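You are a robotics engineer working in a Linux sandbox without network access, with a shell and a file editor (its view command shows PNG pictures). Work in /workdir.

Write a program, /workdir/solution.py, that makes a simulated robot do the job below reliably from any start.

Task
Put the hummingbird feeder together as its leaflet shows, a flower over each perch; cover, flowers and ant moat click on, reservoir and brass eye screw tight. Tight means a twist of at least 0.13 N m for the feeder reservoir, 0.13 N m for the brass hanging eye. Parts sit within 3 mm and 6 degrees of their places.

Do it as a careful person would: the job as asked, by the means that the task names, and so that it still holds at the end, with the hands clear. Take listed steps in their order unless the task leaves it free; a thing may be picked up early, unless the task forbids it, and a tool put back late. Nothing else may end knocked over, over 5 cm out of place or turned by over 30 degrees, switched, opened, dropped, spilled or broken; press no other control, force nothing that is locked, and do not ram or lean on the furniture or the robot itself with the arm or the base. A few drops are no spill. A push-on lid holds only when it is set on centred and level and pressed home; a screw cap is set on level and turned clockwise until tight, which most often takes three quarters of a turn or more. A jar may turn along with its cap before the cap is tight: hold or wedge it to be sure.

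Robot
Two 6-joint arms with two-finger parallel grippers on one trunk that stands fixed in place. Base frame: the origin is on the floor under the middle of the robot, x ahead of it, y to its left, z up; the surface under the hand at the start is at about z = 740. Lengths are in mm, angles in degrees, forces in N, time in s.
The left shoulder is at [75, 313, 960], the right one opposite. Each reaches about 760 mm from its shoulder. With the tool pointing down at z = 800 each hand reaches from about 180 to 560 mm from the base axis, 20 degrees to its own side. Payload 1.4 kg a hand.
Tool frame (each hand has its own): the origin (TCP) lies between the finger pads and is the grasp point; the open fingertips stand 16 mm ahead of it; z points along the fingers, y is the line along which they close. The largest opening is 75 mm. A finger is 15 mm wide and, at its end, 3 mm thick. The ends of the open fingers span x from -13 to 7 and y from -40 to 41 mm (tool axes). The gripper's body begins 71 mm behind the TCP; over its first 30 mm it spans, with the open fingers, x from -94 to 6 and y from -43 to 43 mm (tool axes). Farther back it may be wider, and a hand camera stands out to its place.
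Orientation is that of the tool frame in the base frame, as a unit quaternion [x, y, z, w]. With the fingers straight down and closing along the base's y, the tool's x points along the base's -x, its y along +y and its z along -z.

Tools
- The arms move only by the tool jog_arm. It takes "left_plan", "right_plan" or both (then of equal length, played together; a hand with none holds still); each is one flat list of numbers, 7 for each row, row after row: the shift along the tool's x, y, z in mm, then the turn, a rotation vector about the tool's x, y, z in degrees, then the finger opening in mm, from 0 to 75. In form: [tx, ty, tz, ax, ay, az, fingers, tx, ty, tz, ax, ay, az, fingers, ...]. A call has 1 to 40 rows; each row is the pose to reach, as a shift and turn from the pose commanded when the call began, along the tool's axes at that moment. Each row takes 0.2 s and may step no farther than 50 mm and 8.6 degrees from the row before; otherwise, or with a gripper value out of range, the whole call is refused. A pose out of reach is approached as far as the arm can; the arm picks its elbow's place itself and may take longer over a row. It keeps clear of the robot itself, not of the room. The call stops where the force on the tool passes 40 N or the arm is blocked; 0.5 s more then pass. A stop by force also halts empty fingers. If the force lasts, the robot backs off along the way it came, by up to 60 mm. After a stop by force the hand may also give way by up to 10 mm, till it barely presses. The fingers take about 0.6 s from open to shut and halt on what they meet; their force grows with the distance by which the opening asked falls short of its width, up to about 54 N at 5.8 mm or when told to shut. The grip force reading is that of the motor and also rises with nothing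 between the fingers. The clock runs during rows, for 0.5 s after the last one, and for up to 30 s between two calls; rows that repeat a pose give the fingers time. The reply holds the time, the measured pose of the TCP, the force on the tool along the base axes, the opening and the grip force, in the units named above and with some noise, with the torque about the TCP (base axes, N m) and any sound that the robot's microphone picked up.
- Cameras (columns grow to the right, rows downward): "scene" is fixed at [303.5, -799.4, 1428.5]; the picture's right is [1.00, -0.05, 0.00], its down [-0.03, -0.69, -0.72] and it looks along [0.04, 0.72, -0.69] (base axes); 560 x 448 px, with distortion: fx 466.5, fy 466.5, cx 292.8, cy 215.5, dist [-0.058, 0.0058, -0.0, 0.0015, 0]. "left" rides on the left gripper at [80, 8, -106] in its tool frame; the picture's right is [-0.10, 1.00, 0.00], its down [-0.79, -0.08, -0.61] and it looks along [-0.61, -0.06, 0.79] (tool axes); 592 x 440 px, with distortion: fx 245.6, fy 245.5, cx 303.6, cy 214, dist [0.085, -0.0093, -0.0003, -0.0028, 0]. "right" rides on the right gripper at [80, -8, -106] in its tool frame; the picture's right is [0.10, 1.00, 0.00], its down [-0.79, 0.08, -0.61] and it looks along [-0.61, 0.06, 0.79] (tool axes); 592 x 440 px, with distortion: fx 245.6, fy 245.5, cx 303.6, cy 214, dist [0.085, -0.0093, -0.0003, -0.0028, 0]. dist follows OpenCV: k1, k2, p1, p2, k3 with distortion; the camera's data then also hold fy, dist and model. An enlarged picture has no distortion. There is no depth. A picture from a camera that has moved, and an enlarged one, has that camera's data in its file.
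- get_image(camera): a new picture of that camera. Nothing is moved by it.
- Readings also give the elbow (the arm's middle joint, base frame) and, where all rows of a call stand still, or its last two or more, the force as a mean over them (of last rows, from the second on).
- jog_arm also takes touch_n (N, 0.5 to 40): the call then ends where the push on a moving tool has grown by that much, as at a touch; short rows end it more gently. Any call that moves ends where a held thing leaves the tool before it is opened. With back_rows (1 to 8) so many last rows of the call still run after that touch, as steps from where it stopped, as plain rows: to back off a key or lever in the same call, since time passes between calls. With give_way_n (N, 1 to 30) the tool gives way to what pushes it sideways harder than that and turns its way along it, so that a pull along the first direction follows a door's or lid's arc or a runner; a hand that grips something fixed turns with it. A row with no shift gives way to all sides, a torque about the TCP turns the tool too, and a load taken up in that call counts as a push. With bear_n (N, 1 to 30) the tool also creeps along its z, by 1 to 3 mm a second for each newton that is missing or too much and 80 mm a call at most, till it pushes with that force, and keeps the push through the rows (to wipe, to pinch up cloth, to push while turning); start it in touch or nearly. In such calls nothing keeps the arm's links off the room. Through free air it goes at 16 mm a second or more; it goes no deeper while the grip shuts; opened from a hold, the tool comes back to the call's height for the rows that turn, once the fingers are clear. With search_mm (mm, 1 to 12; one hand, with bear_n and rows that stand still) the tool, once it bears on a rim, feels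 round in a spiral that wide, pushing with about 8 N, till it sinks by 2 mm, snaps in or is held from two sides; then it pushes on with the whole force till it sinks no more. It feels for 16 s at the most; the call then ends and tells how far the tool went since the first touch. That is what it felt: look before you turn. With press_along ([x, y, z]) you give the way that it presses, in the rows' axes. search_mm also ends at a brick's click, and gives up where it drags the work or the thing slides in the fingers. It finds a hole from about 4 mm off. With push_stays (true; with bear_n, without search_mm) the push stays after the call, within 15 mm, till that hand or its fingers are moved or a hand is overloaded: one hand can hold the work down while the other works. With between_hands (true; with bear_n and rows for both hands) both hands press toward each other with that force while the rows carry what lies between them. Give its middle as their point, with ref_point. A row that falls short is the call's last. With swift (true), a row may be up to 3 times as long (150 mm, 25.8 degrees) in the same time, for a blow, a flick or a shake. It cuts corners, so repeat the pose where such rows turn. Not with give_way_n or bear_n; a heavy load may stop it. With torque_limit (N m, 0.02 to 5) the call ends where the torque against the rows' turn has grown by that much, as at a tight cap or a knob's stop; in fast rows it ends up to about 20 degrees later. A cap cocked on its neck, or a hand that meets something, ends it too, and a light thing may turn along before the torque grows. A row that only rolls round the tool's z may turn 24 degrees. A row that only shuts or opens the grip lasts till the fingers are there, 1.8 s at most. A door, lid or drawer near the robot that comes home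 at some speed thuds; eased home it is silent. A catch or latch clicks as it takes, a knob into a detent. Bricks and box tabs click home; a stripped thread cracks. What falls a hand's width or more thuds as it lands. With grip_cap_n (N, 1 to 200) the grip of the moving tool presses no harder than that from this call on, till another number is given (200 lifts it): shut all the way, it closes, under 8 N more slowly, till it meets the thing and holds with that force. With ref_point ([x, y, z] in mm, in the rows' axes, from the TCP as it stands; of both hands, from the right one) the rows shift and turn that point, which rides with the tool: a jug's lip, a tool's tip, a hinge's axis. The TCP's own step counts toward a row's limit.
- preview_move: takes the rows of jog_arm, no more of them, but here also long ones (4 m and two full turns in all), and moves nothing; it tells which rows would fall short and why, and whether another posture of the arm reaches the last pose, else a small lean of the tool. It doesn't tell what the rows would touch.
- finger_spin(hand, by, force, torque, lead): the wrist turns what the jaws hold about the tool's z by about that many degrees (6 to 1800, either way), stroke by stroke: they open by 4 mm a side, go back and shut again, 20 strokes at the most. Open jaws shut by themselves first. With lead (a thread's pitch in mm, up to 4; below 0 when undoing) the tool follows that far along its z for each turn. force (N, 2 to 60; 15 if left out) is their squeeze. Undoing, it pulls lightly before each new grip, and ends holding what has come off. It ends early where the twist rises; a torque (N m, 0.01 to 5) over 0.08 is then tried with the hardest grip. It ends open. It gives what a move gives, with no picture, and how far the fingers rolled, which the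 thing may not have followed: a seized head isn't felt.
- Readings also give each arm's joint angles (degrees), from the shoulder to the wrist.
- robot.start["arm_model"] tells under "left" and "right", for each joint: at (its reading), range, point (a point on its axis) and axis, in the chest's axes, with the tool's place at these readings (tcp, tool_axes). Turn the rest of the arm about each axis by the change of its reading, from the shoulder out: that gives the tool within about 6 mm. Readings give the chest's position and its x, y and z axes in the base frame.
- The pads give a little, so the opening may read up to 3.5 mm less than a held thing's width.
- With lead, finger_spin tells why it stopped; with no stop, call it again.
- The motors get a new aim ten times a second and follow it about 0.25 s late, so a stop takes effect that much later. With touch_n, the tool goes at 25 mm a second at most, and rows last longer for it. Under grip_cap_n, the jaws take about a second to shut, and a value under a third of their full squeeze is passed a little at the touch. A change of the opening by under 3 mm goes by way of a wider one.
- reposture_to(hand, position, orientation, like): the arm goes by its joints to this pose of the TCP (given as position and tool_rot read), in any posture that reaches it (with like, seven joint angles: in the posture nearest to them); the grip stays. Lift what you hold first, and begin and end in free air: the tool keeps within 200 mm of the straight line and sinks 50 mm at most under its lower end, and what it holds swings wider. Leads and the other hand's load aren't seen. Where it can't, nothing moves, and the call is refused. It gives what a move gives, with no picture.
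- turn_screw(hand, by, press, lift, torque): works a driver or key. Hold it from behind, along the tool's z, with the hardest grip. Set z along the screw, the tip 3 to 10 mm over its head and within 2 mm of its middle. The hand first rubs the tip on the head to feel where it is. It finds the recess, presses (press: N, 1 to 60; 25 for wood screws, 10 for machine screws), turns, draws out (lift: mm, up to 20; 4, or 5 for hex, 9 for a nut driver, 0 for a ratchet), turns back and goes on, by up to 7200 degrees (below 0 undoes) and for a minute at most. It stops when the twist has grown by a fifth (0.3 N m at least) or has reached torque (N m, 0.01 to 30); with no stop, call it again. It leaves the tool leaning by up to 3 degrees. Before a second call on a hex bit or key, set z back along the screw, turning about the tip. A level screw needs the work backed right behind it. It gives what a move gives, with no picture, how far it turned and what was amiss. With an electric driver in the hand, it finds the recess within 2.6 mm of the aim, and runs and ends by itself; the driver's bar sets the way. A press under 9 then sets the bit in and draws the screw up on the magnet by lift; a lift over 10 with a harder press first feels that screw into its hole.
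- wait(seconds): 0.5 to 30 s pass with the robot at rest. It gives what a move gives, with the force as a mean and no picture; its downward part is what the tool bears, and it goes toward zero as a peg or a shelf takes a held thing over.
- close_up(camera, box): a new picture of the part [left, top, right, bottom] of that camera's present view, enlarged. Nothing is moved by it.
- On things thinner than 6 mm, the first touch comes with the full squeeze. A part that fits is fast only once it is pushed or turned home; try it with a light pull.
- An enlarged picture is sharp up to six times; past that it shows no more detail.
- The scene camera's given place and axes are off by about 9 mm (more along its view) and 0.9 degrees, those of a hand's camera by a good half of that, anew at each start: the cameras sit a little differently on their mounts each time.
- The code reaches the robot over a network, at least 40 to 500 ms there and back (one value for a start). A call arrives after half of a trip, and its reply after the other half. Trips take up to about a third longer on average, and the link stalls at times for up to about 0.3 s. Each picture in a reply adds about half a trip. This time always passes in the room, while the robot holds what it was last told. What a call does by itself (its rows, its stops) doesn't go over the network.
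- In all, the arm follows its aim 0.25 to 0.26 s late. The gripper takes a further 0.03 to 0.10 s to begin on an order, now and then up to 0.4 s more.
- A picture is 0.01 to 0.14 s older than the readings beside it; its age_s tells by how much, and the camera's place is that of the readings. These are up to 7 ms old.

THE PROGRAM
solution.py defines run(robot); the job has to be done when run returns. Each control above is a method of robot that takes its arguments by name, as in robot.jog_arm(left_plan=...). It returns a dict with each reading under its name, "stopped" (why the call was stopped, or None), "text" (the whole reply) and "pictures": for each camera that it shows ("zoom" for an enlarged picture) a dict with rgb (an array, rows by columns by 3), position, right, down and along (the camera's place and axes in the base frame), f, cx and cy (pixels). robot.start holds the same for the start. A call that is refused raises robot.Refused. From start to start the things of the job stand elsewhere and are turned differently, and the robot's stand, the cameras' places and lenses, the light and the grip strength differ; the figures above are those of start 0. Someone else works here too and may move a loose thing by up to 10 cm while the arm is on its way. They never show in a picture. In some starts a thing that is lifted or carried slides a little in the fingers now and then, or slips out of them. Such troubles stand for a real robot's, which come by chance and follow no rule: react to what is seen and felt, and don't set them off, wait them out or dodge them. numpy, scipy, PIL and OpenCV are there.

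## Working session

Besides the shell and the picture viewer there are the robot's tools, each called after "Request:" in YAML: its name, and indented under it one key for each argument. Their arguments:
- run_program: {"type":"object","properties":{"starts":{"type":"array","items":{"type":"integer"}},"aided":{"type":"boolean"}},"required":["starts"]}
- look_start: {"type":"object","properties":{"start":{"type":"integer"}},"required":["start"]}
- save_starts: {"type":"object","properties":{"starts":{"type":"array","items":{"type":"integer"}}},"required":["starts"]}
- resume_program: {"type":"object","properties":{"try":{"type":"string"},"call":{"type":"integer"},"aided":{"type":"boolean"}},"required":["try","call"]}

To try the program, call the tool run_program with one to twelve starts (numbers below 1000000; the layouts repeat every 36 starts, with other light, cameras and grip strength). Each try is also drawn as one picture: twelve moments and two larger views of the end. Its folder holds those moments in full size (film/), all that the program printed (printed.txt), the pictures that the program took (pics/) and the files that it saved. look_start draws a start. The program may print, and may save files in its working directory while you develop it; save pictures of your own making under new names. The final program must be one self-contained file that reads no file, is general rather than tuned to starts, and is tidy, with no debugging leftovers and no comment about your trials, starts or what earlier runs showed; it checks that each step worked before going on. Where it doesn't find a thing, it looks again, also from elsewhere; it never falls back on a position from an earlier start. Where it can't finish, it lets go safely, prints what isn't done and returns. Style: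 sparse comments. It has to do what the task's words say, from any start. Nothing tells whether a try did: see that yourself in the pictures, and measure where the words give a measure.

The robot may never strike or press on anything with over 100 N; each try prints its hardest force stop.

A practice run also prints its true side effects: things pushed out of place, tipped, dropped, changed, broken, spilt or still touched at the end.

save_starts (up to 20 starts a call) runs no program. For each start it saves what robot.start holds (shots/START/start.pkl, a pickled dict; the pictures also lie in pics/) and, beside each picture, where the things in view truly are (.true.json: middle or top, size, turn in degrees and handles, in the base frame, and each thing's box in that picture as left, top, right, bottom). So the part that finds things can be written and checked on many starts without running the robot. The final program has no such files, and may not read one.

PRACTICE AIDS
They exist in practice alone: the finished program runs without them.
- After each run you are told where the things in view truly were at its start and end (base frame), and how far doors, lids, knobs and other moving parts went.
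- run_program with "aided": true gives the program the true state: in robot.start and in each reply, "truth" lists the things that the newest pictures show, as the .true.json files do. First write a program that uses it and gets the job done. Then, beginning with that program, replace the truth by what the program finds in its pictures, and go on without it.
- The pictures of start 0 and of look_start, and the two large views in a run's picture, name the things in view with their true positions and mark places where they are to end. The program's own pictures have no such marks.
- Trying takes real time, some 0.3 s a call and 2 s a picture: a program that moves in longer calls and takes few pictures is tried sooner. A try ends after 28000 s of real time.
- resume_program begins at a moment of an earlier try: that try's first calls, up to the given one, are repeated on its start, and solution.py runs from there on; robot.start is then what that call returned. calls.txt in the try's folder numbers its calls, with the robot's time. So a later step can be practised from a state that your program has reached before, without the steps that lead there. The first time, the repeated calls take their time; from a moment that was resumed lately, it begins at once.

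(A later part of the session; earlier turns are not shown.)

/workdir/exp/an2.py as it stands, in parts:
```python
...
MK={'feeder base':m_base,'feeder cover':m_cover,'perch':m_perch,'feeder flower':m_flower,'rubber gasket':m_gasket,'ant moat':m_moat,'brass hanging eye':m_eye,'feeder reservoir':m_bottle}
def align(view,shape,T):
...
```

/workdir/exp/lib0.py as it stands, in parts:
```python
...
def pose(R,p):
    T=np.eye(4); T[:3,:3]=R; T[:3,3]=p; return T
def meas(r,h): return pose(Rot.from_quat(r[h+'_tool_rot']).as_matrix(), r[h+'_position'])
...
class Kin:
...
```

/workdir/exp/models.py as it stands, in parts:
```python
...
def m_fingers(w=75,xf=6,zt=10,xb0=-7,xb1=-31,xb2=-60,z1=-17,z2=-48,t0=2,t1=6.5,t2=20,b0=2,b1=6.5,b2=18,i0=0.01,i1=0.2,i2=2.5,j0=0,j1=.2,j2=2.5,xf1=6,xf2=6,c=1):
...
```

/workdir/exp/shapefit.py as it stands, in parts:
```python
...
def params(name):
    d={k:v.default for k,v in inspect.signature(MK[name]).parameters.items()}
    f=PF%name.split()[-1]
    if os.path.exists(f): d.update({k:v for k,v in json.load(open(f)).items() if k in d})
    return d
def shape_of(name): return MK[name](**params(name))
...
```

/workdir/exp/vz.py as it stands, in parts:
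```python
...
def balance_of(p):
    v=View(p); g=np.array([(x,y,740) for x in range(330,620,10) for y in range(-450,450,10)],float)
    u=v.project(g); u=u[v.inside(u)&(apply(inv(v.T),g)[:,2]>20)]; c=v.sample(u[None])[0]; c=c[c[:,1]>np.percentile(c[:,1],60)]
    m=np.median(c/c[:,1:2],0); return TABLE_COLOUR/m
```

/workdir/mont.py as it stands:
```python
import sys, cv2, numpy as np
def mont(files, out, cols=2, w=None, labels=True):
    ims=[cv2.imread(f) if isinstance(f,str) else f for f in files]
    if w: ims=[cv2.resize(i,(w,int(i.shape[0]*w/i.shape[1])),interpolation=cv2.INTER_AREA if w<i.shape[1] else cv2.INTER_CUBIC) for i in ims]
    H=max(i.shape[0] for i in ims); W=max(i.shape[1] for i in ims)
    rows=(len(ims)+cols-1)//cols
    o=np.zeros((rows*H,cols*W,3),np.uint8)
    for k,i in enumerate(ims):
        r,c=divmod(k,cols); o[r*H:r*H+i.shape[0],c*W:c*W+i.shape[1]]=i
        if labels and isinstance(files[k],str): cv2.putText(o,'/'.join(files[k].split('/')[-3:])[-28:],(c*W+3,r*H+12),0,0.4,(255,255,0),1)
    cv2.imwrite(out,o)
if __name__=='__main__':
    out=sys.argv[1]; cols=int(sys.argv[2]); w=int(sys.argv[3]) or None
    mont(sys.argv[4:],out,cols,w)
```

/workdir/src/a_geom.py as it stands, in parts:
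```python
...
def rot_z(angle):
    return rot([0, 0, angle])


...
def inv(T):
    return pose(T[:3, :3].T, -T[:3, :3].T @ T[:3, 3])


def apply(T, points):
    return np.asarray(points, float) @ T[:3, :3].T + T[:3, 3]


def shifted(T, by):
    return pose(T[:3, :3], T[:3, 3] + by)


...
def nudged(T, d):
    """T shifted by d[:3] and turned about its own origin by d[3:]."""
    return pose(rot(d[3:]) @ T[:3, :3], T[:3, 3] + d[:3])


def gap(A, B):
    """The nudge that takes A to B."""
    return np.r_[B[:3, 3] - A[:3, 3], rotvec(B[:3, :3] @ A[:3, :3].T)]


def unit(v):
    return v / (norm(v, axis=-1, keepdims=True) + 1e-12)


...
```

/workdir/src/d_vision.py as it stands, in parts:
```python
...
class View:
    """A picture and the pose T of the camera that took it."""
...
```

```bash
cd /workdir; cat exp/shapefit.py exp/an2.py exp/fingerfit.py; for f in tmp/params_*.json; do echo $f; cat $f; echo; done; cat shots/0/*scene*.true.json | head -c 3500; ls shots/0
```

```text
import os; os.environ['OPENBLAS_NUM_THREADS']='1'
exec(open('/workdir/exp/an2.py').read().split('out={}')[0])
import inspect,json,glob
cv2.setNumThreads(1)
PF='/workdir/tmp/params_%s.json'
def params(name):
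    d={k:v.default for k,v in inspect.signature(MK[name]).parameters.items()}
    f=PF%name.split()[-1]
    if os.path.exists(f): d.update({k:v for k,v in json.load(open(f)).items() if k in d})
    return d
def shape_of(name): return MK[name](**params(name))
def collect(name,pat):
    sh=shape_of(name); res=[]
    for fn in sorted(glob.glob(pat)):
        L=pickle.load(open(fn,'rb'))
        for i,(n,k,r) in enumerate(L):
            if n!='close_up' or r.get('name')!=name: continue
            bal=balance_of(L[0][2]['pictures'][k['camera']]); r['pictures']['zoom']['rgb']=np.clip(r['pictures']['zoom']['rgb']*bal,0,255).astype(np.uint8); v=View(r['pictures']['zoom']); scene=k['camera']=='scene'
            c=[t for t in r['truth'] if t['name']==name]
            if not c: continue
            mid=v.rays([v.size/2])[0]
            t=r.get('t') or min(c,key=lambda t:angle_between(np.array(t['centre'])-v.T[:3,3],mid))
            if name=='perch':
                if t['tilt']<10: continue
                Rs=[rot_z(t['yaw']+a)@R for a in(0,90,180,270) for R in ([rot_y(23)] if t['tilt']<40 else [rot_x(90)@rot_z(14),rot_x(-90)@rot_z(-14)])]
            elif name=='feeder flower': Rs=[rot_z(a) for a in(0,20,40)] if t['tilt']<9 else [rot_z(a)@rot_y(58)@rot_z(b) for a in range(0,360,45) for b in (0,30)]
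            elif name=='brass hanging eye': Rs=[rot_z(t['yaw']+a) for a in(0,90)]
            else: Rs=[rot_z(t['yaw'])]
            if name=='feeder reservoir' and t['tilt']>5: continue
            best=None
            slack=(5,5,5,1,1,5) if scene and t['tilt']<30 else (8,8,8,4,4,8)
            for R in Rs:
                T0=pose(R,np.array(t['centre'])-R@sh.middle); T=align(v,sh,T0)
                if name=='feeder reservoir' and scene and (T is None or norm(T[:3,3]-T0[:3,3])>25): T=T0
                if T is None or norm(T[:3,3]-T0[:3,3])>45: continue
                f=fit([v],sh,T,reach=5,rounds=8,slack=slack)
                if best is None or f.score>best[0].score: best=(f,T)
            if best: res.append(dict(pic=r['pictures']['zoom'],T=best[0].T,T0=best[1],slack=np.array(slack,float),score=best[0].score,scene=scene,id=fn.split('/')[1][4:]+':%d'%i))
    return res
def optimise(name,obs,free,reaches,sig=3.0):
    P=params(name); P0=dict(P); n=len(free)
    for o in obs: o['v']=View(o['pic'])
    for reach in reaches:
        sh=MK[name](**P); dV=[(MK[name](**{**P,k:P[k]+.01}).V-sh.V)/.01 for k in free]
        H=np.eye(n)/sig**2; g=np.array([P0[k]-P[k] for k in free])/sig**2; back=[]
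        for o in obs:
            v=o['v']; T=o['T']; pm=v.f/norm(T[:3,3]-v.T[:3,3]); px=max(2.5,reach*pm)
            ol=Outline(v,sh,T,3); found,clear=ol.search(T,px,True); e,S=ol.misfit(T,found); sp=max(.7,px/3)
            w=np.sqrt(ol.worth)*clear/(1+(e/sp)**2)**2/sp**2*.2
            A=np.stack([np.sum(((d[ol.edge[:,0]]*(1-ol.along)+d[ol.edge[:,1]]*ol.along)@T[:3,:3].T)*S[:,:3],1) for d in dV],1)
            pr=np.diag(1/o['slack']**2); Hp=S.T@(S*w[:,None])+pr; gp=S.T@(e*w)+pr@gap(T,o['T0']); B=S.T@(A*w[:,None]); Hi=np.linalg.inv(Hp)
            H+=A.T@(A*w[:,None])-B.T@Hi@B; g+=A.T@(e*w)-B.T@Hi@gp; back.append((Hi,gp,B))
            o['score']=ol.worth@((abs(e)<1.6)&(clear>.25))/ol.worth.sum()
        d=np.linalg.solve(H,g)
        for k,x in zip(free,d): P[k]+=x
        for o,(Hi,gp,B) in zip(obs,back): o['T']=nudged(o['T'],Hi@(gp-B@d))
    sd=np.sqrt(np.diag(np.linalg.inv(H)))
    print(name,len(obs),'score %.2f'%np.mean([o['score'] for o in obs]),' '.join(f'{k}={P[k]:.2f}({s:.2f})' for k,s in zip(free,sd)))
    json.dump(P,open(PF%name.split()[-1],'w'))
    for o in obs: o.pop('v')
def show(name,obs,k=3,size=300):
    sh=shape_of(name); ims=[]
    for sc in(0,1):
        L=sorted([o for o in obs if o['scene']==sc],key=lambda o:-o['score'])
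        for o in [L[int(j)] for j in np.linspace(0,len(L)*.75,k)] if L else []:
            v=View(o['pic']); im=crop(draw(v,sh,o['T']),v,sh,o['T'],size); cv2.putText(im,'%.2f'%o['score'],(2,14),0,.5,(255,255,255),1); ims.append(im)
    return ims
FIX={'feeder base':['h','bc'],'feeder cover':['h','sk','r'],'perch':['cl'],'feeder flower':['h'],'rubber gasket':[],'ant moat':['sh'],'brass hanging eye':[],'feeder reservoir':['h']}
if __name__=='__main__':
    for name in MK:
        key=name.split()[-1]
        if key not in sys.argv: continue
        obs=collect(name,'runs/00[45]_*/log.pkl'); thr=np.median([o['score'] for o in obs])*.75
        obs=[o for o in obs if o['score']>thr]
        optimise(name,obs,[k for k in params(name) if k not in FIX[name]],[2,2,1.5,1.5,1,1,1,.7,.7,.5,.5,.3,.3,.3,.3])
        pickle.dump(obs,open(f'tmp/obs_{key}.pkl','wb')); mont(show(name,obs),f'tmp/show_{key}.png',6)
exec(open('/workdir/exp/vz.py').read())
MK={'feeder base':m_base,'feeder cover':m_cover,'perch':m_perch,'feeder flower':m_flower,'rubber gasket':m_gasket,'ant moat':m_moat,'brass hanging eye':m_eye,'feeder reservoir':m_bottle}
def align(view,shape,T):
    m=(likeness(view.rgb,shape.colour)>.5).astype(np.uint8)
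    n,lab,st,cen=cv2.connectedComponentsWithStats(m)
    s=view.silhouette(shape,T,2); A=s.sum()*4; u0=view.project(apply(T,shape.middle))
    if n<2 or A==0: return None
    k=1+np.argmin([abs(np.log(st[i,4]/A))+norm(cen[i]-u0)/view.f*3 for i in range(1,n)])
    for it in range(2):
        s=view.silhouette(shape,T,2)
        if s.sum()==0: return None
        yy,xx=np.nonzero(s); u=np.array([xx.mean(),yy.mean()])*2+.5
        a,b=view.rays([u,cen[k]]); R=swing(a,b); c=view.T[:3,3]
        T=pose(R@T[:3,:3],c+R@(T[:3,3]-c))
    return T
out={}
for s in(2,7,10):
    L=pickle.load(open(f'runs/004_start{s}/log.pkl','rb'))
    for i,(n,k,r) in enumerate(L):
        if n!='close_up' or 'name' not in r: continue
        name=r['name']; v=View(r['pictures']['zoom']); sh=MK[name]()
        c=[t for t in r['truth'] if t['name']==name]
        if not c: continue
        mid=v.rays([v.size/2])[0]
        t=min(c,key=lambda t:angle_between(np.array(t['centre'])-v.T[:3,3],mid))
        if name=='perch': Rs=[rot_z(t['yaw']+a)@R for a in(0,90,180,270) for R in ([rot_y(23)] if t['tilt']<40 else [rot_x(90)@rot_z(14),rot_x(-90)@rot_z(-14)])]
        elif name=='feeder flower': Rs=[rot_z(a) for a in(0,20,40)] if t['tilt']<9 else [rot_z(a)@rot_y(58)@rot_z(b) for a in range(0,360,30) for b in (0,30)]
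        elif name=='brass hanging eye': Rs=[rot_z(t['yaw']+a) for a in(0,90)]
        elif name=='feeder cover': Rs=[rot_z(t['yaw']+a) for a in(0,45)]
        else: Rs=[rot_z(t['yaw'])]
        best=None; t0=time.time()
        for R in Rs:
            T=align(v,sh,pose(R,np.array(t['centre'])-R@sh.middle))
            if T is None: continue
            f=fit([v],sh,T,reach=5,rounds=9)
            if best is None or f.score>best.score: best=f
        if best: out.setdefault(name,[]).append((s,i,r['pictures']['zoom'],best.T,best.score))
pickle.dump(out,open('tmp/fits.pkl','wb'))
ims=[]
for name,Ls in out.items():
    sh=MK[name](); print(name,[round(x[4],2) for x in Ls])
    for s,i,p,T,sc in sorted(Ls,key=lambda x:-x[4])[:3]:
        v=View(p); ims.append(crop(draw(v,sh,T),v,sh,T))
mont(ims,'tmp/a.png',6)
exec(open('/workdir/exp/shapefit.py').read().split("FIX=")[0])
MK['fingers']=m_fingers
def meas(r,h): return pose(Rotation.from_quat(r[h+'_tool_rot']).as_matrix(), r[h+'_position'])
P=params('fingers'); P.pop('w'); G=[]
for fn in sorted(glob.glob('runs/005_*/log.pkl')):
    L=pickle.load(open(fn,'rb'))
    for h in HANDS:
        vs=[];ws=[]; bal=balance_of(L[0][2]['pictures'][h]); mount=inv(meas(L[0][2],h))@View(L[0][2]['pictures'][h]).T
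        for n,k,r in L:
            if n=='jog_arm': last=r
            if r.get('name')=='fingers' and r['hand']==h and n=='close_up':
                v=View(list(r['pictures'].values())[0],bal); v.T=mount; vs.append(v); ws.append(max(last[h+'_width'],0))
        G.append(dict(vs=vs,ws=ws,T=np.eye(4),h=h))
slack=np.array([4,4,4,1.,1,1])
for g in G:
    shs=[m_fingers(w,**P) for w in g['ws']]
    best=max((fit(g['vs'],shs,pose(p=(x,y,0)),reach=8,slack=(8,8,8,1,1,1),rounds=9) for x in(-6,0,6) for y in(-5,5)),key=lambda f:f.score); g['T']=best.T
free=[k for k in P if k not in('zt','xf')]; P0=dict(P); n=len(free); sig=3
for reach in [3,3,2,2,2,1.5,1.5,1,1,1,.7,.7,.5,.5,.5,.5,.5,.5]:
    H=np.eye(n)/sig**2; gg=np.array([P0[k]-P[k] for k in free])/sig**2; back=[]; sc=[]
    s0=m_fingers(10,**P); dV=[(m_fingers(10,**{**P,k:P[k]+.01}).V-s0.V)/.01 for k in free]
    for g in G:
        T=g['T']; lever=np.eye(6); cam=g['vs'][0].T[:3,3]; lever[:3,3:]=np.radians(np.cross(np.eye(3),cam).T)
        pr=lever.T@np.diag(1/np.array([5,5,5,.4,.4,.4])**2)@lever; Hp=pr.copy(); gp=pr@gap(T,np.eye(4)); B=np.zeros((6,n))
        for v,w in zip(g['vs'],g['ws']):
            px=max(2.5,reach*v.f/120); ol=Outline(v,m_fingers(w,**P),T,4); found,clear=ol.search(T,px,False); e,S=ol.misfit(T,found); sp=max(.7,px/3)
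            wt=ol.outer*clear/(1+(e/sp)**2)**2/sp**2*.2*(ol.points[:,2]>P['z2']+2)*(ol.points[:,0]>-40)
            A=np.stack([np.sum(((d[ol.edge[:,0]]*(1-ol.along)+d[ol.edge[:,1]]*ol.along)@T[:3,:3].T)*S[:,:3],1) for d in dV],1)
            Hp+=S.T@(S*wt[:,None]); gp+=S.T@(e*wt); B+=S.T@(A*wt[:,None]); H+=A.T@(A*wt[:,None]); gg+=A.T@(e*wt); sc.append(np.mean(((abs(e)<1)&(clear>.25))[ol.outer]))
        Hi=np.linalg.inv(Hp); H-=B.T@Hi@B; gg-=B.T@Hi@gp; back.append((Hi,gp,B))
    d=np.linalg.solve(H,gg)
    for k,x in zip(free,d): P[k]+=x
    for g,(Hi,gp,B) in zip(G,back): g['T']=nudged(g['T'],Hi@(gp-B@d))
sd=np.sqrt(np.diag(np.linalg.inv(H))); print(np.mean(sc),' '.join(f'{k}={P[k]:.2f}({s:.2f})' for k,s in zip(free,sd)))
json.dump(P,open(PF%'fingers','w'))
for g,b in zip(G[:4],back): print(g['h'],np.array(g['ws']),gap(np.eye(4),g['T']),np.sqrt(np.diag(b[0])))
mont([draw(v,m_fingers(w,**P),g['T'],gain=1.6) for g in (G[0],G[7]) for v,w in zip(g['vs'],g['ws'])],'tmp/a.png',3)
tmp/params_base.json
{"ro": 59.44625519865192, "ri": 56.18419085738823, "h": 28, "lo": 80.02697692501333, "lw": 10.595598008870251, "lh": 16.66443744054617, "hc": 69.48679797853997, "hw": 4.506527724676272, "bc": 0.3}
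tmp/params_cover.json
{"r": 59.5, "z0": 7.2320445029604965, "z1": 12.48503557641327, "ch": 2.452829597244437, "cz": 2.1761881121386533, "co": 20.964584328269396, "ci": 15.38239159780838, "h": 33, "hc": 40.94683325343905, "hr": 5.032000649917218, "sk": 55, "fl": 14.868173028887316, "cr": 7.881070529879989}
tmp/params_eye.json
{"r": 8.85245441463179, "h": 9.938203915141463, "R": 11.763743524041033, "t": 2.354516724156243, "z": 25.994408526834015, "r2": 4.0, "h2": 13.0}
tmp/params_fingers.json
{"xf": 7, "zt": 16, "xb0": -9.468084528399066, "xb1": -32.045892841959684, "xb2": -57.93841552792205, "z1": -14.142211707748102, "z2": -37.65835856056421, "t0": 1.7584291760159907, "t1": 6.368630761605846, "t2": 16.031836083344714, "b0": 2.0, "b1": 6.5, "b2": 18.0, "i0": -0.021568836322468053, "i1": 0.2, "i2": 2.5, "j0": -0.05825714148337641, "j1": 0.604033896259603, "j2": 3.5061084064933272, "xf1": 7.2889854314636215, "xf2": 7.416741800273398, "c": 3.117173867069329}
tmp/params_flower.json
{"sr": 4.5530276194184545, "sc": 1.0530303817668578, "sh": 9.036623105732282, "r0": 8.983800370514631, "r1": 10.503406483883827, "z1": 12.471922477568551, "l1": 0.3909695842438728, "r2": 11.28150774878358, "z2": 15.330819330818985, "l2": 2.060677557060028, "r3": 13.034441103263555, "z3": 20.886064602925114, "l3": 1.6329478045787542, "h": 21, "r4": 13.029976076960525, "hr": 1.974401373139713, "hz": 17.224162588914492, "l0": -0.018417854625540676}
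tmp/params_gasket.json
{"ro": 14.518566794920945, "ri": 7.9541728228738595, "h": 5.5838453003310216}
tmp/params_moat.json
{"rf": 15.960143122836513, "hf": 12.063323379404777, "r0": 23.10570397357355, "r1": 26.49391313417646, "h": 34.05327694265563, "ri": 23.386322121815933, "ri0": 20.46413727393371, "fl": 14.093841330704157, "pr": 6.999070114489393, "ph": 34.03292236647931, "sr": 2.951390969242927, "sh": 42, "sc": 0.9619743499212614}
tmp/params_perch.json
{"bw": 6.854674680206357, "bh": 13.789619745135061, "br": 1.4004967253068532, "pw": 4.0410948529292225, "ph": 11.262385784310796, "pr": 0.7689905046374823, "aw": 2.844820530832888, "ah": 2.819809455861872, "az": 5.837179123409709, "ar": 1.2019584335078681, "cx": 35.074745680940204, "cr": 2.9493814337916433, "cl": 15, "cz": 5.738301934240211}
tmp/params_reservoir.json
{"nr": 14.17408947408065, "nh": 19.25727394185048, "r": 27.69241541586298, "sh": 39.181685796108425, "th": 114.6618256159096, "cr": 5.573549254939422, "kr": 7.966288460548888, "h": 124, "z1": 53.790558377844185, "z2": 73.54309136012768, "z3": 93.34103036238797, "rr": 27.980560831919114}
pics
start.pklcat: 'shots/0/*scene*.true.json': No such file or directory
```

View /workdir/start0/pics/000_scene.png

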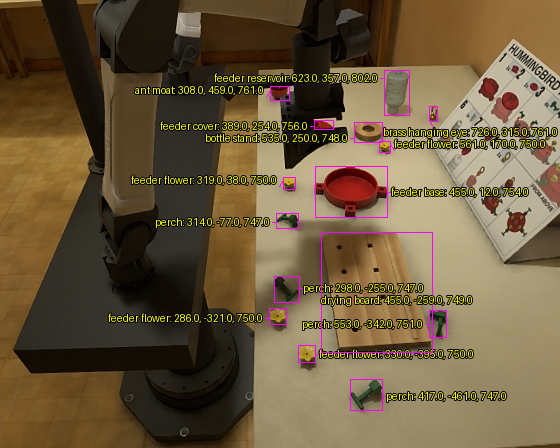

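```bash
cd /workdir; cat > exp/cal1.py <<'EOF'
exec(open('/workdir/exp/shapefit.py').read().split("FIX=")[0])
from lib0 import Kin,J,meas
MK['fingers']=m_fingers
PF_=params('fingers'); PF_.pop('w')
out=[]
names=['feeder base','feeder cover','ant moat']
SH={n:shape_of(n) for n in names}
for s in sys.argv[1:]:
    L=pickle.load(open(f'runs/007_start{s}/log.pkl','rb')); st=L[0][2]
    for h in HANDS:
        bal=balance_of(st['pictures'][h]); mount=inv(meas(st,h))@View(st['pictures'][h]).T
        vs=[];ws=[]
        for n,k,r in L:
            if n=='jog_arm': last=r
            if r.get('name')=='fingers' and r['hand']==h:
                v=View(r['pictures']['zoom'],bal); v.T=mount; vs.append(v); ws.append(max(last[h+'_width'],0))
        shs=[m_fingers(w,**PF_) for w in ws]
        best=max((fit(vs,shs,pose(p=(x,y,0)),reach=8,slack=(8,8,8,.4,.4,.4),rounds=9) for x in(-6,0,6) for y in(-5,5)),key=lambda f:f.score)
        print(s,h,'fingers',gap(np.eye(4),best.T),best.score)
        obs=[]
        for n,k,r in L:
            if n=='jog_arm': last=r
            if r.get('name')=='cal' and r['hand']==h:
                v=View(r['pictures'][h],bal); sh=SH['feeder base']; t=[t for t in r['truth'] if t['name']=='feeder base']
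                if not t: continue
                t=t[0]; T0=pose(rot_z(t['yaw']),np.array(t['centre'])-sh.middle); T=align(v,sh,T0)
                if T is None: continue
                f=fit([v],sh,T,reach=6,rounds=9,slack=(15,15,15,6,6,6))
                obs.append(dict(q=np.array(last[h+'_joint angles'])[J],qc=last['qc'],cam=v.T,M=meas(last,h),T0=T0,T=f.T,info=f.info,score=f.score,shown=f.shown,pic=r['pictures'][h],truth=r['truth'],bal=bal))
        print(len(obs),np.array([o['score'] for o in obs]))
        out.append(dict(s=s,h=h,obs=obs,mount=mount,fing=best.T,start={k:v for k,v in st.items() if k!='pictures'}))
pickle.dump(out,open('tmp/cal_%s.pkl'%sys.argv[1],'wb'))
EOF
(python3 exp/cal1.py 2 10 > tmp/o1.txt 2>&1 &) ; python3 exp/cal1.py 16 18; sleep 5; cat tmp/o1.txt
```

```text
16 left fingers [ 2.94 -0.57  2.54  0.02 -0.13  0.46] 0.7657726302956415
30 [0.98 0.97 0.98 0.98 0.99 0.81 0.86 0.96 0.92 0.97 0.98 0.85 1.   0.82 0.98 0.95 0.99 1.   0.9  0.9  0.95 0.89 0.97 0.97 0.96 0.98 0.98 0.86 0.91 0.98]
16 right fingers [ 0.15 -1.06 10.53 -0.36 -0.12 -0.14] 0.7624211037384689
30 [0.11 0.95 0.94 0.96 0.89 0.18 0.96 0.81 0.8  0.92 0.78 0.81 0.54 0.27 0.9  0.33 0.22 0.79 0.73 0.35 0.82 0.98 0.17 0.83 0.73 0.87 0.97 0.96 0.94 0.89]
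18 left fingers [ 1.68  5.47 -1.86 -0.05 -0.2   0.03] 0.7592171142467
30 [0.9  0.98 0.98 0.97 0.96 0.98 0.86 0.94 0.87 0.99 0.94 0.97 0.89 0.98 0.98 0.87 0.98 0.95 0.98 0.93 0.97 0.95 0.97 0.96 0.97 0.95 0.81 0.91 0.97 0.93]
18 right fingers [ 3.66 -4.01 -0.79 -0.29 -0.08 -0.18] 0.7511009870918756
30 [0.88 0.87 0.86 0.98 0.96 0.93 0.77 0.92 0.71 0.96 0.35 0.88 0.95 0.81 0.58 0.97 0.85 0.81 0.7  0.67 0.97 0.92 0.78 0.78 0.87 0.86 0.93 0.87 0.9  0.13]
2 left fingers [ 4.41  0.32 -4.37 -0.15 -0.03  0.23] 0.7640686126993682
30 [0.97 0.98 0.99 0.99 0.88 0.85 0.97 0.91 0.94 0.96 0.94 0.98 0.82 0.85 0.98 0.89 0.98 0.93 0.96 0.87 0.97 0.98 0.86 0.96 0.96 0.97 0.96 0.94 0.85 0.95]
2 right fingers [ 8.21 -4.87 -4.93 -0.33  0.13  0.38] 0.7229647630619683
30 [0.94 0.96 0.94 0.98 0.99 0.9  0.83 0.98 0.93 0.83 0.99 0.88 0.83 1.   0.98 0.82 0.94 0.98 0.98 0.75 0.87 0.94 0.88 0.97 0.98 0.94 0.98 0.84 0.8  0.99]
10 left fingers [ 6.64  0.35 -3.57  0.35  0.25  0.18] 0.771506187745246
30 [0.97 0.97 0.97 0.85 0.94 0.49 0.84 0.84 0.92 0.84 0.89 0.95 0.86 0.84 0.95 0.89 0.76 0.96 0.89 0.84 0.95 0.94 0.86 0.46 0.91 0.95 0.88 0.93 0.88 0.84]
10 right fingers [ 7.49 -4.78 -1.85 -0.08 -0.06 -0.13] 0.7427265803503428
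30 [0.86 0.91 0.96 0.89 0.95 0.95 0.85 0.96 0.97 0.97 0.97 0.97 0.97 0.92 0.82 0.95 0.95 0.99 0.94 0.97 0.93 0.95 0.92 0.95 0.93 0.89 0.87 0.92 0.86 0.99]
```

```bash
cd /workdir; cat > exp/cal2.py <<'EOF'
exec(open('/workdir/exp/vz.py').read())
from lib0 import Kin,J,meas
from scipy.optimize import least_squares
D=pickle.load(open('tmp/cal_2.pkl','rb'))+pickle.load(open('tmp/cal_16.pkl','rb'))
for d in D:
    for o in d['obs']: o.pop('pic',None)
def chain(K,q):
    R=np.eye(3); p=np.zeros(3); A=[];P=[]
    for i in range(6):
        A.append(R@K.ax[i]); P.append(R@K.pt[i]+p)
        a=np.radians(q[i]-K.at[i]); Ri=np.eye(3)+np.sin(a)*K.K[i]+(1-np.cos(a))*K.K2[i]
        p=p+R@(K.pt[i]-Ri@K.pt[i]); R=R@Ri
    return np.array(A),np.array(P),pose(R,p)@K.T0
def grav(K,q):
    A,P,T=chain(K,q)
    ms=[(1,.5*(P[1]+P[2]),1.2),(2,.5*(P[2]+P[3]),.9),(3,P[4],.4),(4,P[5],.4),(5,apply(T,[-44,0,-110]),.9)]
    return np.array([sum(m*np.cross(c-P[i],[0,0,-9.81e-3])@A[i] for j,c,m in ms if j>=i) for i in range(6)])
if __name__=='__main__':
  K=Kin(D[0]['start'],'left'); print(chain(K,[0,0,0,0,0,0])); print(K.rng)
  for d in D:
    K=Kin(d['start'],d['h']); obs=[o for o in d['obs'] if o['score']>.8]
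    M0=inv(d['fing'])@d['mount']
    prev=None
    for o in d['obs']:
        o['g']=grav(K,o['q']); o['dir']=np.sign(o['q']-prev) if prev is not None else np.zeros(6); prev=o['q']
        o['W']=np.linalg.cholesky(np.linalg.inv(np.linalg.inv(o['info']+1e-6*np.eye(6))+np.diag([.2,.2,.2,.05,.05,.05])**2)).T
    for use in ['','o','og','ogb','ogs','ogk','ogbsk','ogbskl']:
        sig=np.r_[[3.]*6 if 'o' in use else [1e-4]*6,[1.]*6 if 'g' in use else [1e-4]*6,[1.]*6 if 'b' in use else [1e-4]*6,[1.]*6 if 's' in use else [1e-4]*6,[.05]*6 if 'k' in use else [1e-6]*6,[1,1,1.5,.4,.4,.4],[3,3,3,.3,.3,.3],[2.]*2 if 'l' in use else [1e-4]*2]
        def res(x,raw=False):
            p=x*sig; r=[];E=[]
            for o in obs:
                q=o['q']+p[:6]+p[6:12]*o['g']+p[12:18]*o['dir']+p[18:24]*np.tanh(o['g']/.05)+p[24:30]*(o['q']-K.at)
                A,P,T=chain(K,q); T=shifted(T,p[42]*unit(P[2]-P[1])+p[43]*unit(P[3]-P[2]))
                W=nudged(pose(p=(60,300 if d['h']=='left' else -300,960)),p[36:42])@pose(p=(-60,-300 if d['h']=='left' else 300,-960))
                C=W@T@nudged(M0,p[30:36]); e=gap(o['T'],o['cam']@inv(C)@o['T0']); r.append(o['W']@e); E.append(e)
            return np.array(E) if raw else np.r_[np.concatenate(r),x]
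        f=least_squares(res,np.zeros(len(sig)),loss='soft_l1',f_scale=2,max_nfev=8); p=f.x*sig; E=res(f.x,True)
        print(d['s'],d['h'],use.ljust(7),'cost %.0f'%f.cost,'mad',np.median(abs(E),0)*1.48)
        if use in('ogbskl',): print('   off',p[:6],'g',p[6:12],'\n   b',p[12:18],'s',p[18:24],'k%',p[24:30]*100,'\n   mount',p[30:36],'stand',p[36:42],p[42:])
    sys.stdout.flush()
EOF
timeout 560 python3 exp/cal2.py
```

```text
(array([[ 0.,  0., -1.],
       [ 0.,  1.,  0.],
       [ 0.,  1.,  0.],
       [ 0.,  1., -0.],
       [-1.,  0., -0.],
       [ 0.,  1., -0.]]), array([[  60.  ,  300.  ,  919.1 ],
       [  79.98,  299.91,  960.  ],
       [  79.98,  300.  , 1224.01],
       [  20.01,  299.96, 1469.06],
       [ -19.49,  299.99, 1543.02],
       [  20.  ,  264.72, 1543.02]]), array([[   1.  ,    0.  ,   -0.  ,   63.96],
       [  -0.  ,    0.  ,   -1.  ,  133.66],
       [  -0.  ,    1.  ,    0.  , 1543.1 ],
       [   0.  ,    0.  ,    0.  ,    1.  ]]))
[[-148.  173.]
 [ -88.  118.]
 [   2.  175.]
 [ -88.   88.]
 [   2.  178.]
 [-118.  118.]]
2 left         cost 1368 mad [4.13 3.71 6.73 1.65 3.66 0.43]
2 left o       cost 982 mad [2.93 3.56 5.04 1.04 3.79 0.67]
2 left og      cost 921 mad [3.34 3.86 6.85 1.53 4.19 0.54]
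2 left ogb     cost 976 mad [2.57 3.44 3.87 2.23 4.1  1.48]
2 left ogs     cost 313 mad [1.86 1.44 1.47 0.92 0.9  0.77]
2 left ogk     cost 685 mad [2.32 3.14 2.65 1.94 4.04 0.87]
2 left ogbsk   cost 776 mad [2.31 2.68 3.33 2.21 3.97 1.28]
2 left ogbskl  cost 774 mad [2.32 2.67 3.3  2.2  3.96 1.28]
   off [ 0.93 -0.62 -0.29 -0.33 -1.07  0.24] g [ 0.   -0.01 -0.16  0.01  0.02 -0.  ] 
   b [ 0.11  0.06  0.02 -0.15 -0.   -0.01] s [-0.   -0.07 -0.03 -0.04  0.12 -0.  ] k% [ 1.16  0.95 -0.97 -0.29 -0.54 -0.33] 
   mount [-0.   -0.01 -0.05  0.01 -0.02 -0.  ] stand [-0.26  0.02  0.07 -0.01  0.   -0.01] [-0.   -0.07]
2 right         cost 723 mad [1.92 2.82 3.17 0.43 0.51 0.28]
2 right o       cost 357 mad [1.03 1.35 1.23 1.72 0.38 0.23]
2 right og      cost 478 mad [1.23 2.71 1.7  1.18 1.41 0.46]
2 right ogb     cost 354 mad [1.62 1.6  1.81 0.71 1.65 0.31]
2 right ogs     cost 476 mad [1.28 2.68 1.74 1.17 1.4  0.45]
2 right ogk     cost 359 mad [1.2  1.81 1.78 1.44 1.07 0.58]
2 right ogbsk   cost 269 mad [1.18 1.52 1.53 1.06 1.3  0.54]
2 right ogbskl  cost 268 mad [1.19 1.51 1.52 1.05 1.29 0.54]
   off [ 0.09  0.29 -0.11  0.55 -0.4  -2.03] g [-0.   -0.01  0.13  0.08  0.    0.  ] 
   b [-0.15 -0.13  0.02 -0.01 -0.2   0.02] s [-0.    0.03 -0.01  0.08  0.03  0.  ] k% [-1.33 -0.72  0.11 -0.01 -0.08 -0.61] 
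   mount [ 0.12  0.01 -0.   -0.    0.08 -0.04] stand [ 0.37  0.03 -0.01 -0.01 -0.01  0.  ] [0.02 0.08]
10 left         cost 300 mad [1.06 1.89 2.88 0.49 0.43 0.39]
10 left o       cost 180 mad [1.3  1.57 1.74 0.73 0.3  0.37]
10 left og      cost 158 mad [1.2  1.61 1.73 0.77 0.25 0.34]
10 left ogb     cost 113 mad [0.89 1.77 1.84 0.95 0.39 0.19]
10 left ogs     cost 147 mad [1.28 1.95 1.68 0.75 0.35 0.37]
10 left ogk     cost 179 mad [1.42 1.97 1.66 0.56 0.6  0.25]
10 left ogbsk   cost 158 mad [1.19 2.01 2.15 0.36 0.87 0.2 ]
10 left ogbskl  cost 158 mad [1.19 2.01 2.14 0.36 0.86 0.21]
   off [-0.25 -0.32  0.06 -0.09 -0.96  1.07] g [ 0.    0.01  0.04  0.04  0.02 -0.  ] 
   b [-0.11 -0.02 -0.   -0.01 -0.13 -0.01] s [ 0.   -0.04  0.01  0.08  0.12  0.  ] k% [-0.53  0.37 -0.14 -0.64 -0.34  0.14] 
   mount [ 0.03 -0.04 -0.04  0.04  0.01 -0.  ] stand [-0.07  0.09  0.05 -0.   -0.    0.  ] [-0.   -0.04]
10 right         cost 1171 mad [3.07 4.08 3.97 1.04 1.08 0.37]
10 right o       cost 217 mad [1.69 0.72 1.14 0.54 0.49 0.25]
10 right og      cost 532 mad [1.16 2.42 1.16 1.24 1.86 0.58]
10 right ogb     cost 626 mad [1.51 2.68 0.99 1.43 2.22 1.04]
10 right ogs     cost 588 mad [1.02 2.22 1.09 1.34 1.96 0.62]
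10 right ogk     cost 308 mad [1.52 1.13 1.44 0.74 1.54 0.67]
10 right ogbsk   cost 230 mad [1.06 0.89 1.31 0.91 1.34 0.53]
10 right ogbskl  cost 229 mad [1.12 0.87 1.3  0.89 1.3  0.53]
   off [-0.31  0.9  -1.11  1.76  1.05 -0.91] g [ 0.   -0.02  0.13  0.43  0.01  0.  ] 
   b [-0.18 -0.   -0.03 -0.02 -0.14 -0.16] s [-0.    0.1  -0.12  0.19  0.02  0.  ] k% [-3.25 -2.71 -0.9  -0.43 -0.25  0.19] 
   mount [ 0.24  0.22 -0.02 -0.12  0.17 -0.09] stand [ 1.97 -0.56 -0.13 -0.05 -0.05 -0.  ] [0.09 0.39]
16 left         cost 351 mad [1.61 0.88 2.16 0.38 0.67 0.32]
16 left o       cost 172 mad [1.01 0.91 0.88 0.37 0.38 0.27]
16 left og      cost 150 mad [0.81 0.86 0.82 0.62 0.28 0.32]
16 left ogb     cost 59 mad [0.56 0.35 0.6  0.32 0.24 0.13]
16 left ogs     cost 147 mad [0.88 1.02 0.77 0.61 0.27 0.31]
16 left ogk     cost 138 mad [0.86 0.82 0.85 0.41 0.32 0.27]
16 left ogbsk   cost 90 mad [0.65 0.42 0.53 0.36 0.61 0.18]
16 left ogbskl  cost 90 mad [0.64 0.42 0.52 0.36 0.61 0.18]
   off [-0.23 -0.48 -0.13 -0.47 -1.06 -3.17] g [-0.    0.02  0.07  0.1   0.01  0.  ] 
   b [-0.17 -0.1  -0.   -0.09 -0.11 -0.05] s [-0.   -0.05 -0.01  0.1   0.1   0.  ] k% [-0.49  0.48 -0.1  -0.6  -0.25  0.29] 
   mount [ 0.13  0.   -0.03  0.02  0.07  0.06] stand [ 0.12  0.28  0.02  0.01 -0.02  0.  ] [ 0.05 -0.07]
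16 right         cost 157 mad [1.14 2.2  2.07 0.34 0.45 0.2 ]
16 right o       cost 82 mad [1.19 1.34 1.31 0.57 0.69 0.19]
16 right og      cost 109 mad [0.71 2.27 2.03 0.36 1.04 0.2 ]
16 right ogb     cost 154 mad [1.39 2.64 1.14 0.55 1.67 0.87]
16 right ogs     cost 112 mad [0.5  1.72 2.16 0.29 1.43 0.38]
16 right ogk     cost 59 mad [0.78 1.31 1.12 0.34 0.6  0.27]
16 right ogbsk   cost 82 mad [0.54 2.08 1.4  0.26 1.38 0.53]
16 right ogbskl  cost 82 mad [0.54 2.08 1.39 0.26 1.38 0.53]
   off [-0.66 -0.58  0.19 -0.25 -0.77  3.21] g [ 0.   -0.02  0.08  0.08  0.03  0.  ] 
   b [-0.11  0.03 -0.03 -0.13 -0.12  0.11] s [-0.   -0.06  0.02 -0.03  0.13  0.  ] k% [ 0.76  0.99 -0.24 -0.87 -0.63 -1.14] 
   mount [ 0.11  0.04 -0.07 -0.05  0.09  0.04] stand [-0.19 -0.17 -0.01  0.   -0.01 -0.01] [-0.03 -0.06]
18 left         cost 273 mad [1.54 1.21 2.26 0.64 0.49 0.36]
18 left o       cost 165 mad [0.91 1.06 0.72 0.32 0.35 0.2 ]
18 left og      cost 202 mad [0.93 1.05 0.9  0.28 0.22 0.17]
18 left ogb     cost 102 mad [0.73 0.52 0.88 0.19 0.22 0.2 ]
18 left ogs     cost 150 mad [0.64 0.96 0.66 0.32 0.32 0.18]
18 left ogk     cost 168 mad [0.86 1.09 0.47 0.25 0.52 0.22]
18 left ogbsk   cost 160 mad [0.87 0.88 0.75 0.28 1.11 0.22]
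18 left ogbskl  cost 159 mad [0.88 0.87 0.74 0.28 1.11 0.22]
   off [ 0.14 -0.45 -0.16 -0.42  0.37  0.3 ] g [-0.    0.01  0.04  0.08  0.02  0.  ] 
   b [-0.16 -0.01 -0.   -0.08 -0.12 -0.02] s [-0.   -0.05 -0.02  0.06  0.08  0.  ] k% [ 0.37  0.54 -0.11 -0.89 -0.43  0.49] 
   mount [ 0.05 -0.   -0.05  0.    0.01 -0.  ] stand [-0.12  0.03  0.06  0.   -0.   -0.  ] [ 0.03 -0.07]
18 right         cost 277 mad [2.33 1.09 2.14 0.46 0.39 0.37]
18 right o       cost 173 mad [2.29 3.59 3.02 0.94 0.41 0.39]
18 right og      cost 147 mad [1.57 2.78 2.56 0.63 0.49 0.37]
18 right ogb     cost 83 mad [1.56 2.92 2.36 0.64 0.73 0.24]
18 right ogs     cost 135 mad [1.55 2.04 1.8  0.49 0.7  0.38]
18 right ogk     cost 121 mad [0.86 1.44 1.46 0.35 0.58 0.41]
18 right ogbsk   cost 53 mad [0.79 1.65 1.56 0.4  0.51 0.32]
18 right ogbskl  cost 53 mad [0.78 1.67 1.57 0.4  0.51 0.32]
   off [ 0.07 -1.74  0.55 -1.66  1.    1.22] g [0.   0.01 0.2  0.07 0.03 0.  ] 
   b [-0.16 -0.05 -0.04  0.03 -0.08 -0.08] s [ 0.   -0.19  0.06 -0.18  0.12  0.  ] k% [ 0.61  2.78  1.14 -0.89 -0.6  -0.11] 
   mount [ 0.52  0.06 -0.1  -0.05  0.28 -0.  ] stand [-0.29 -0.85 -0.15 -0.04 -0.07  0.  ] [-0.05 -0.23]
```

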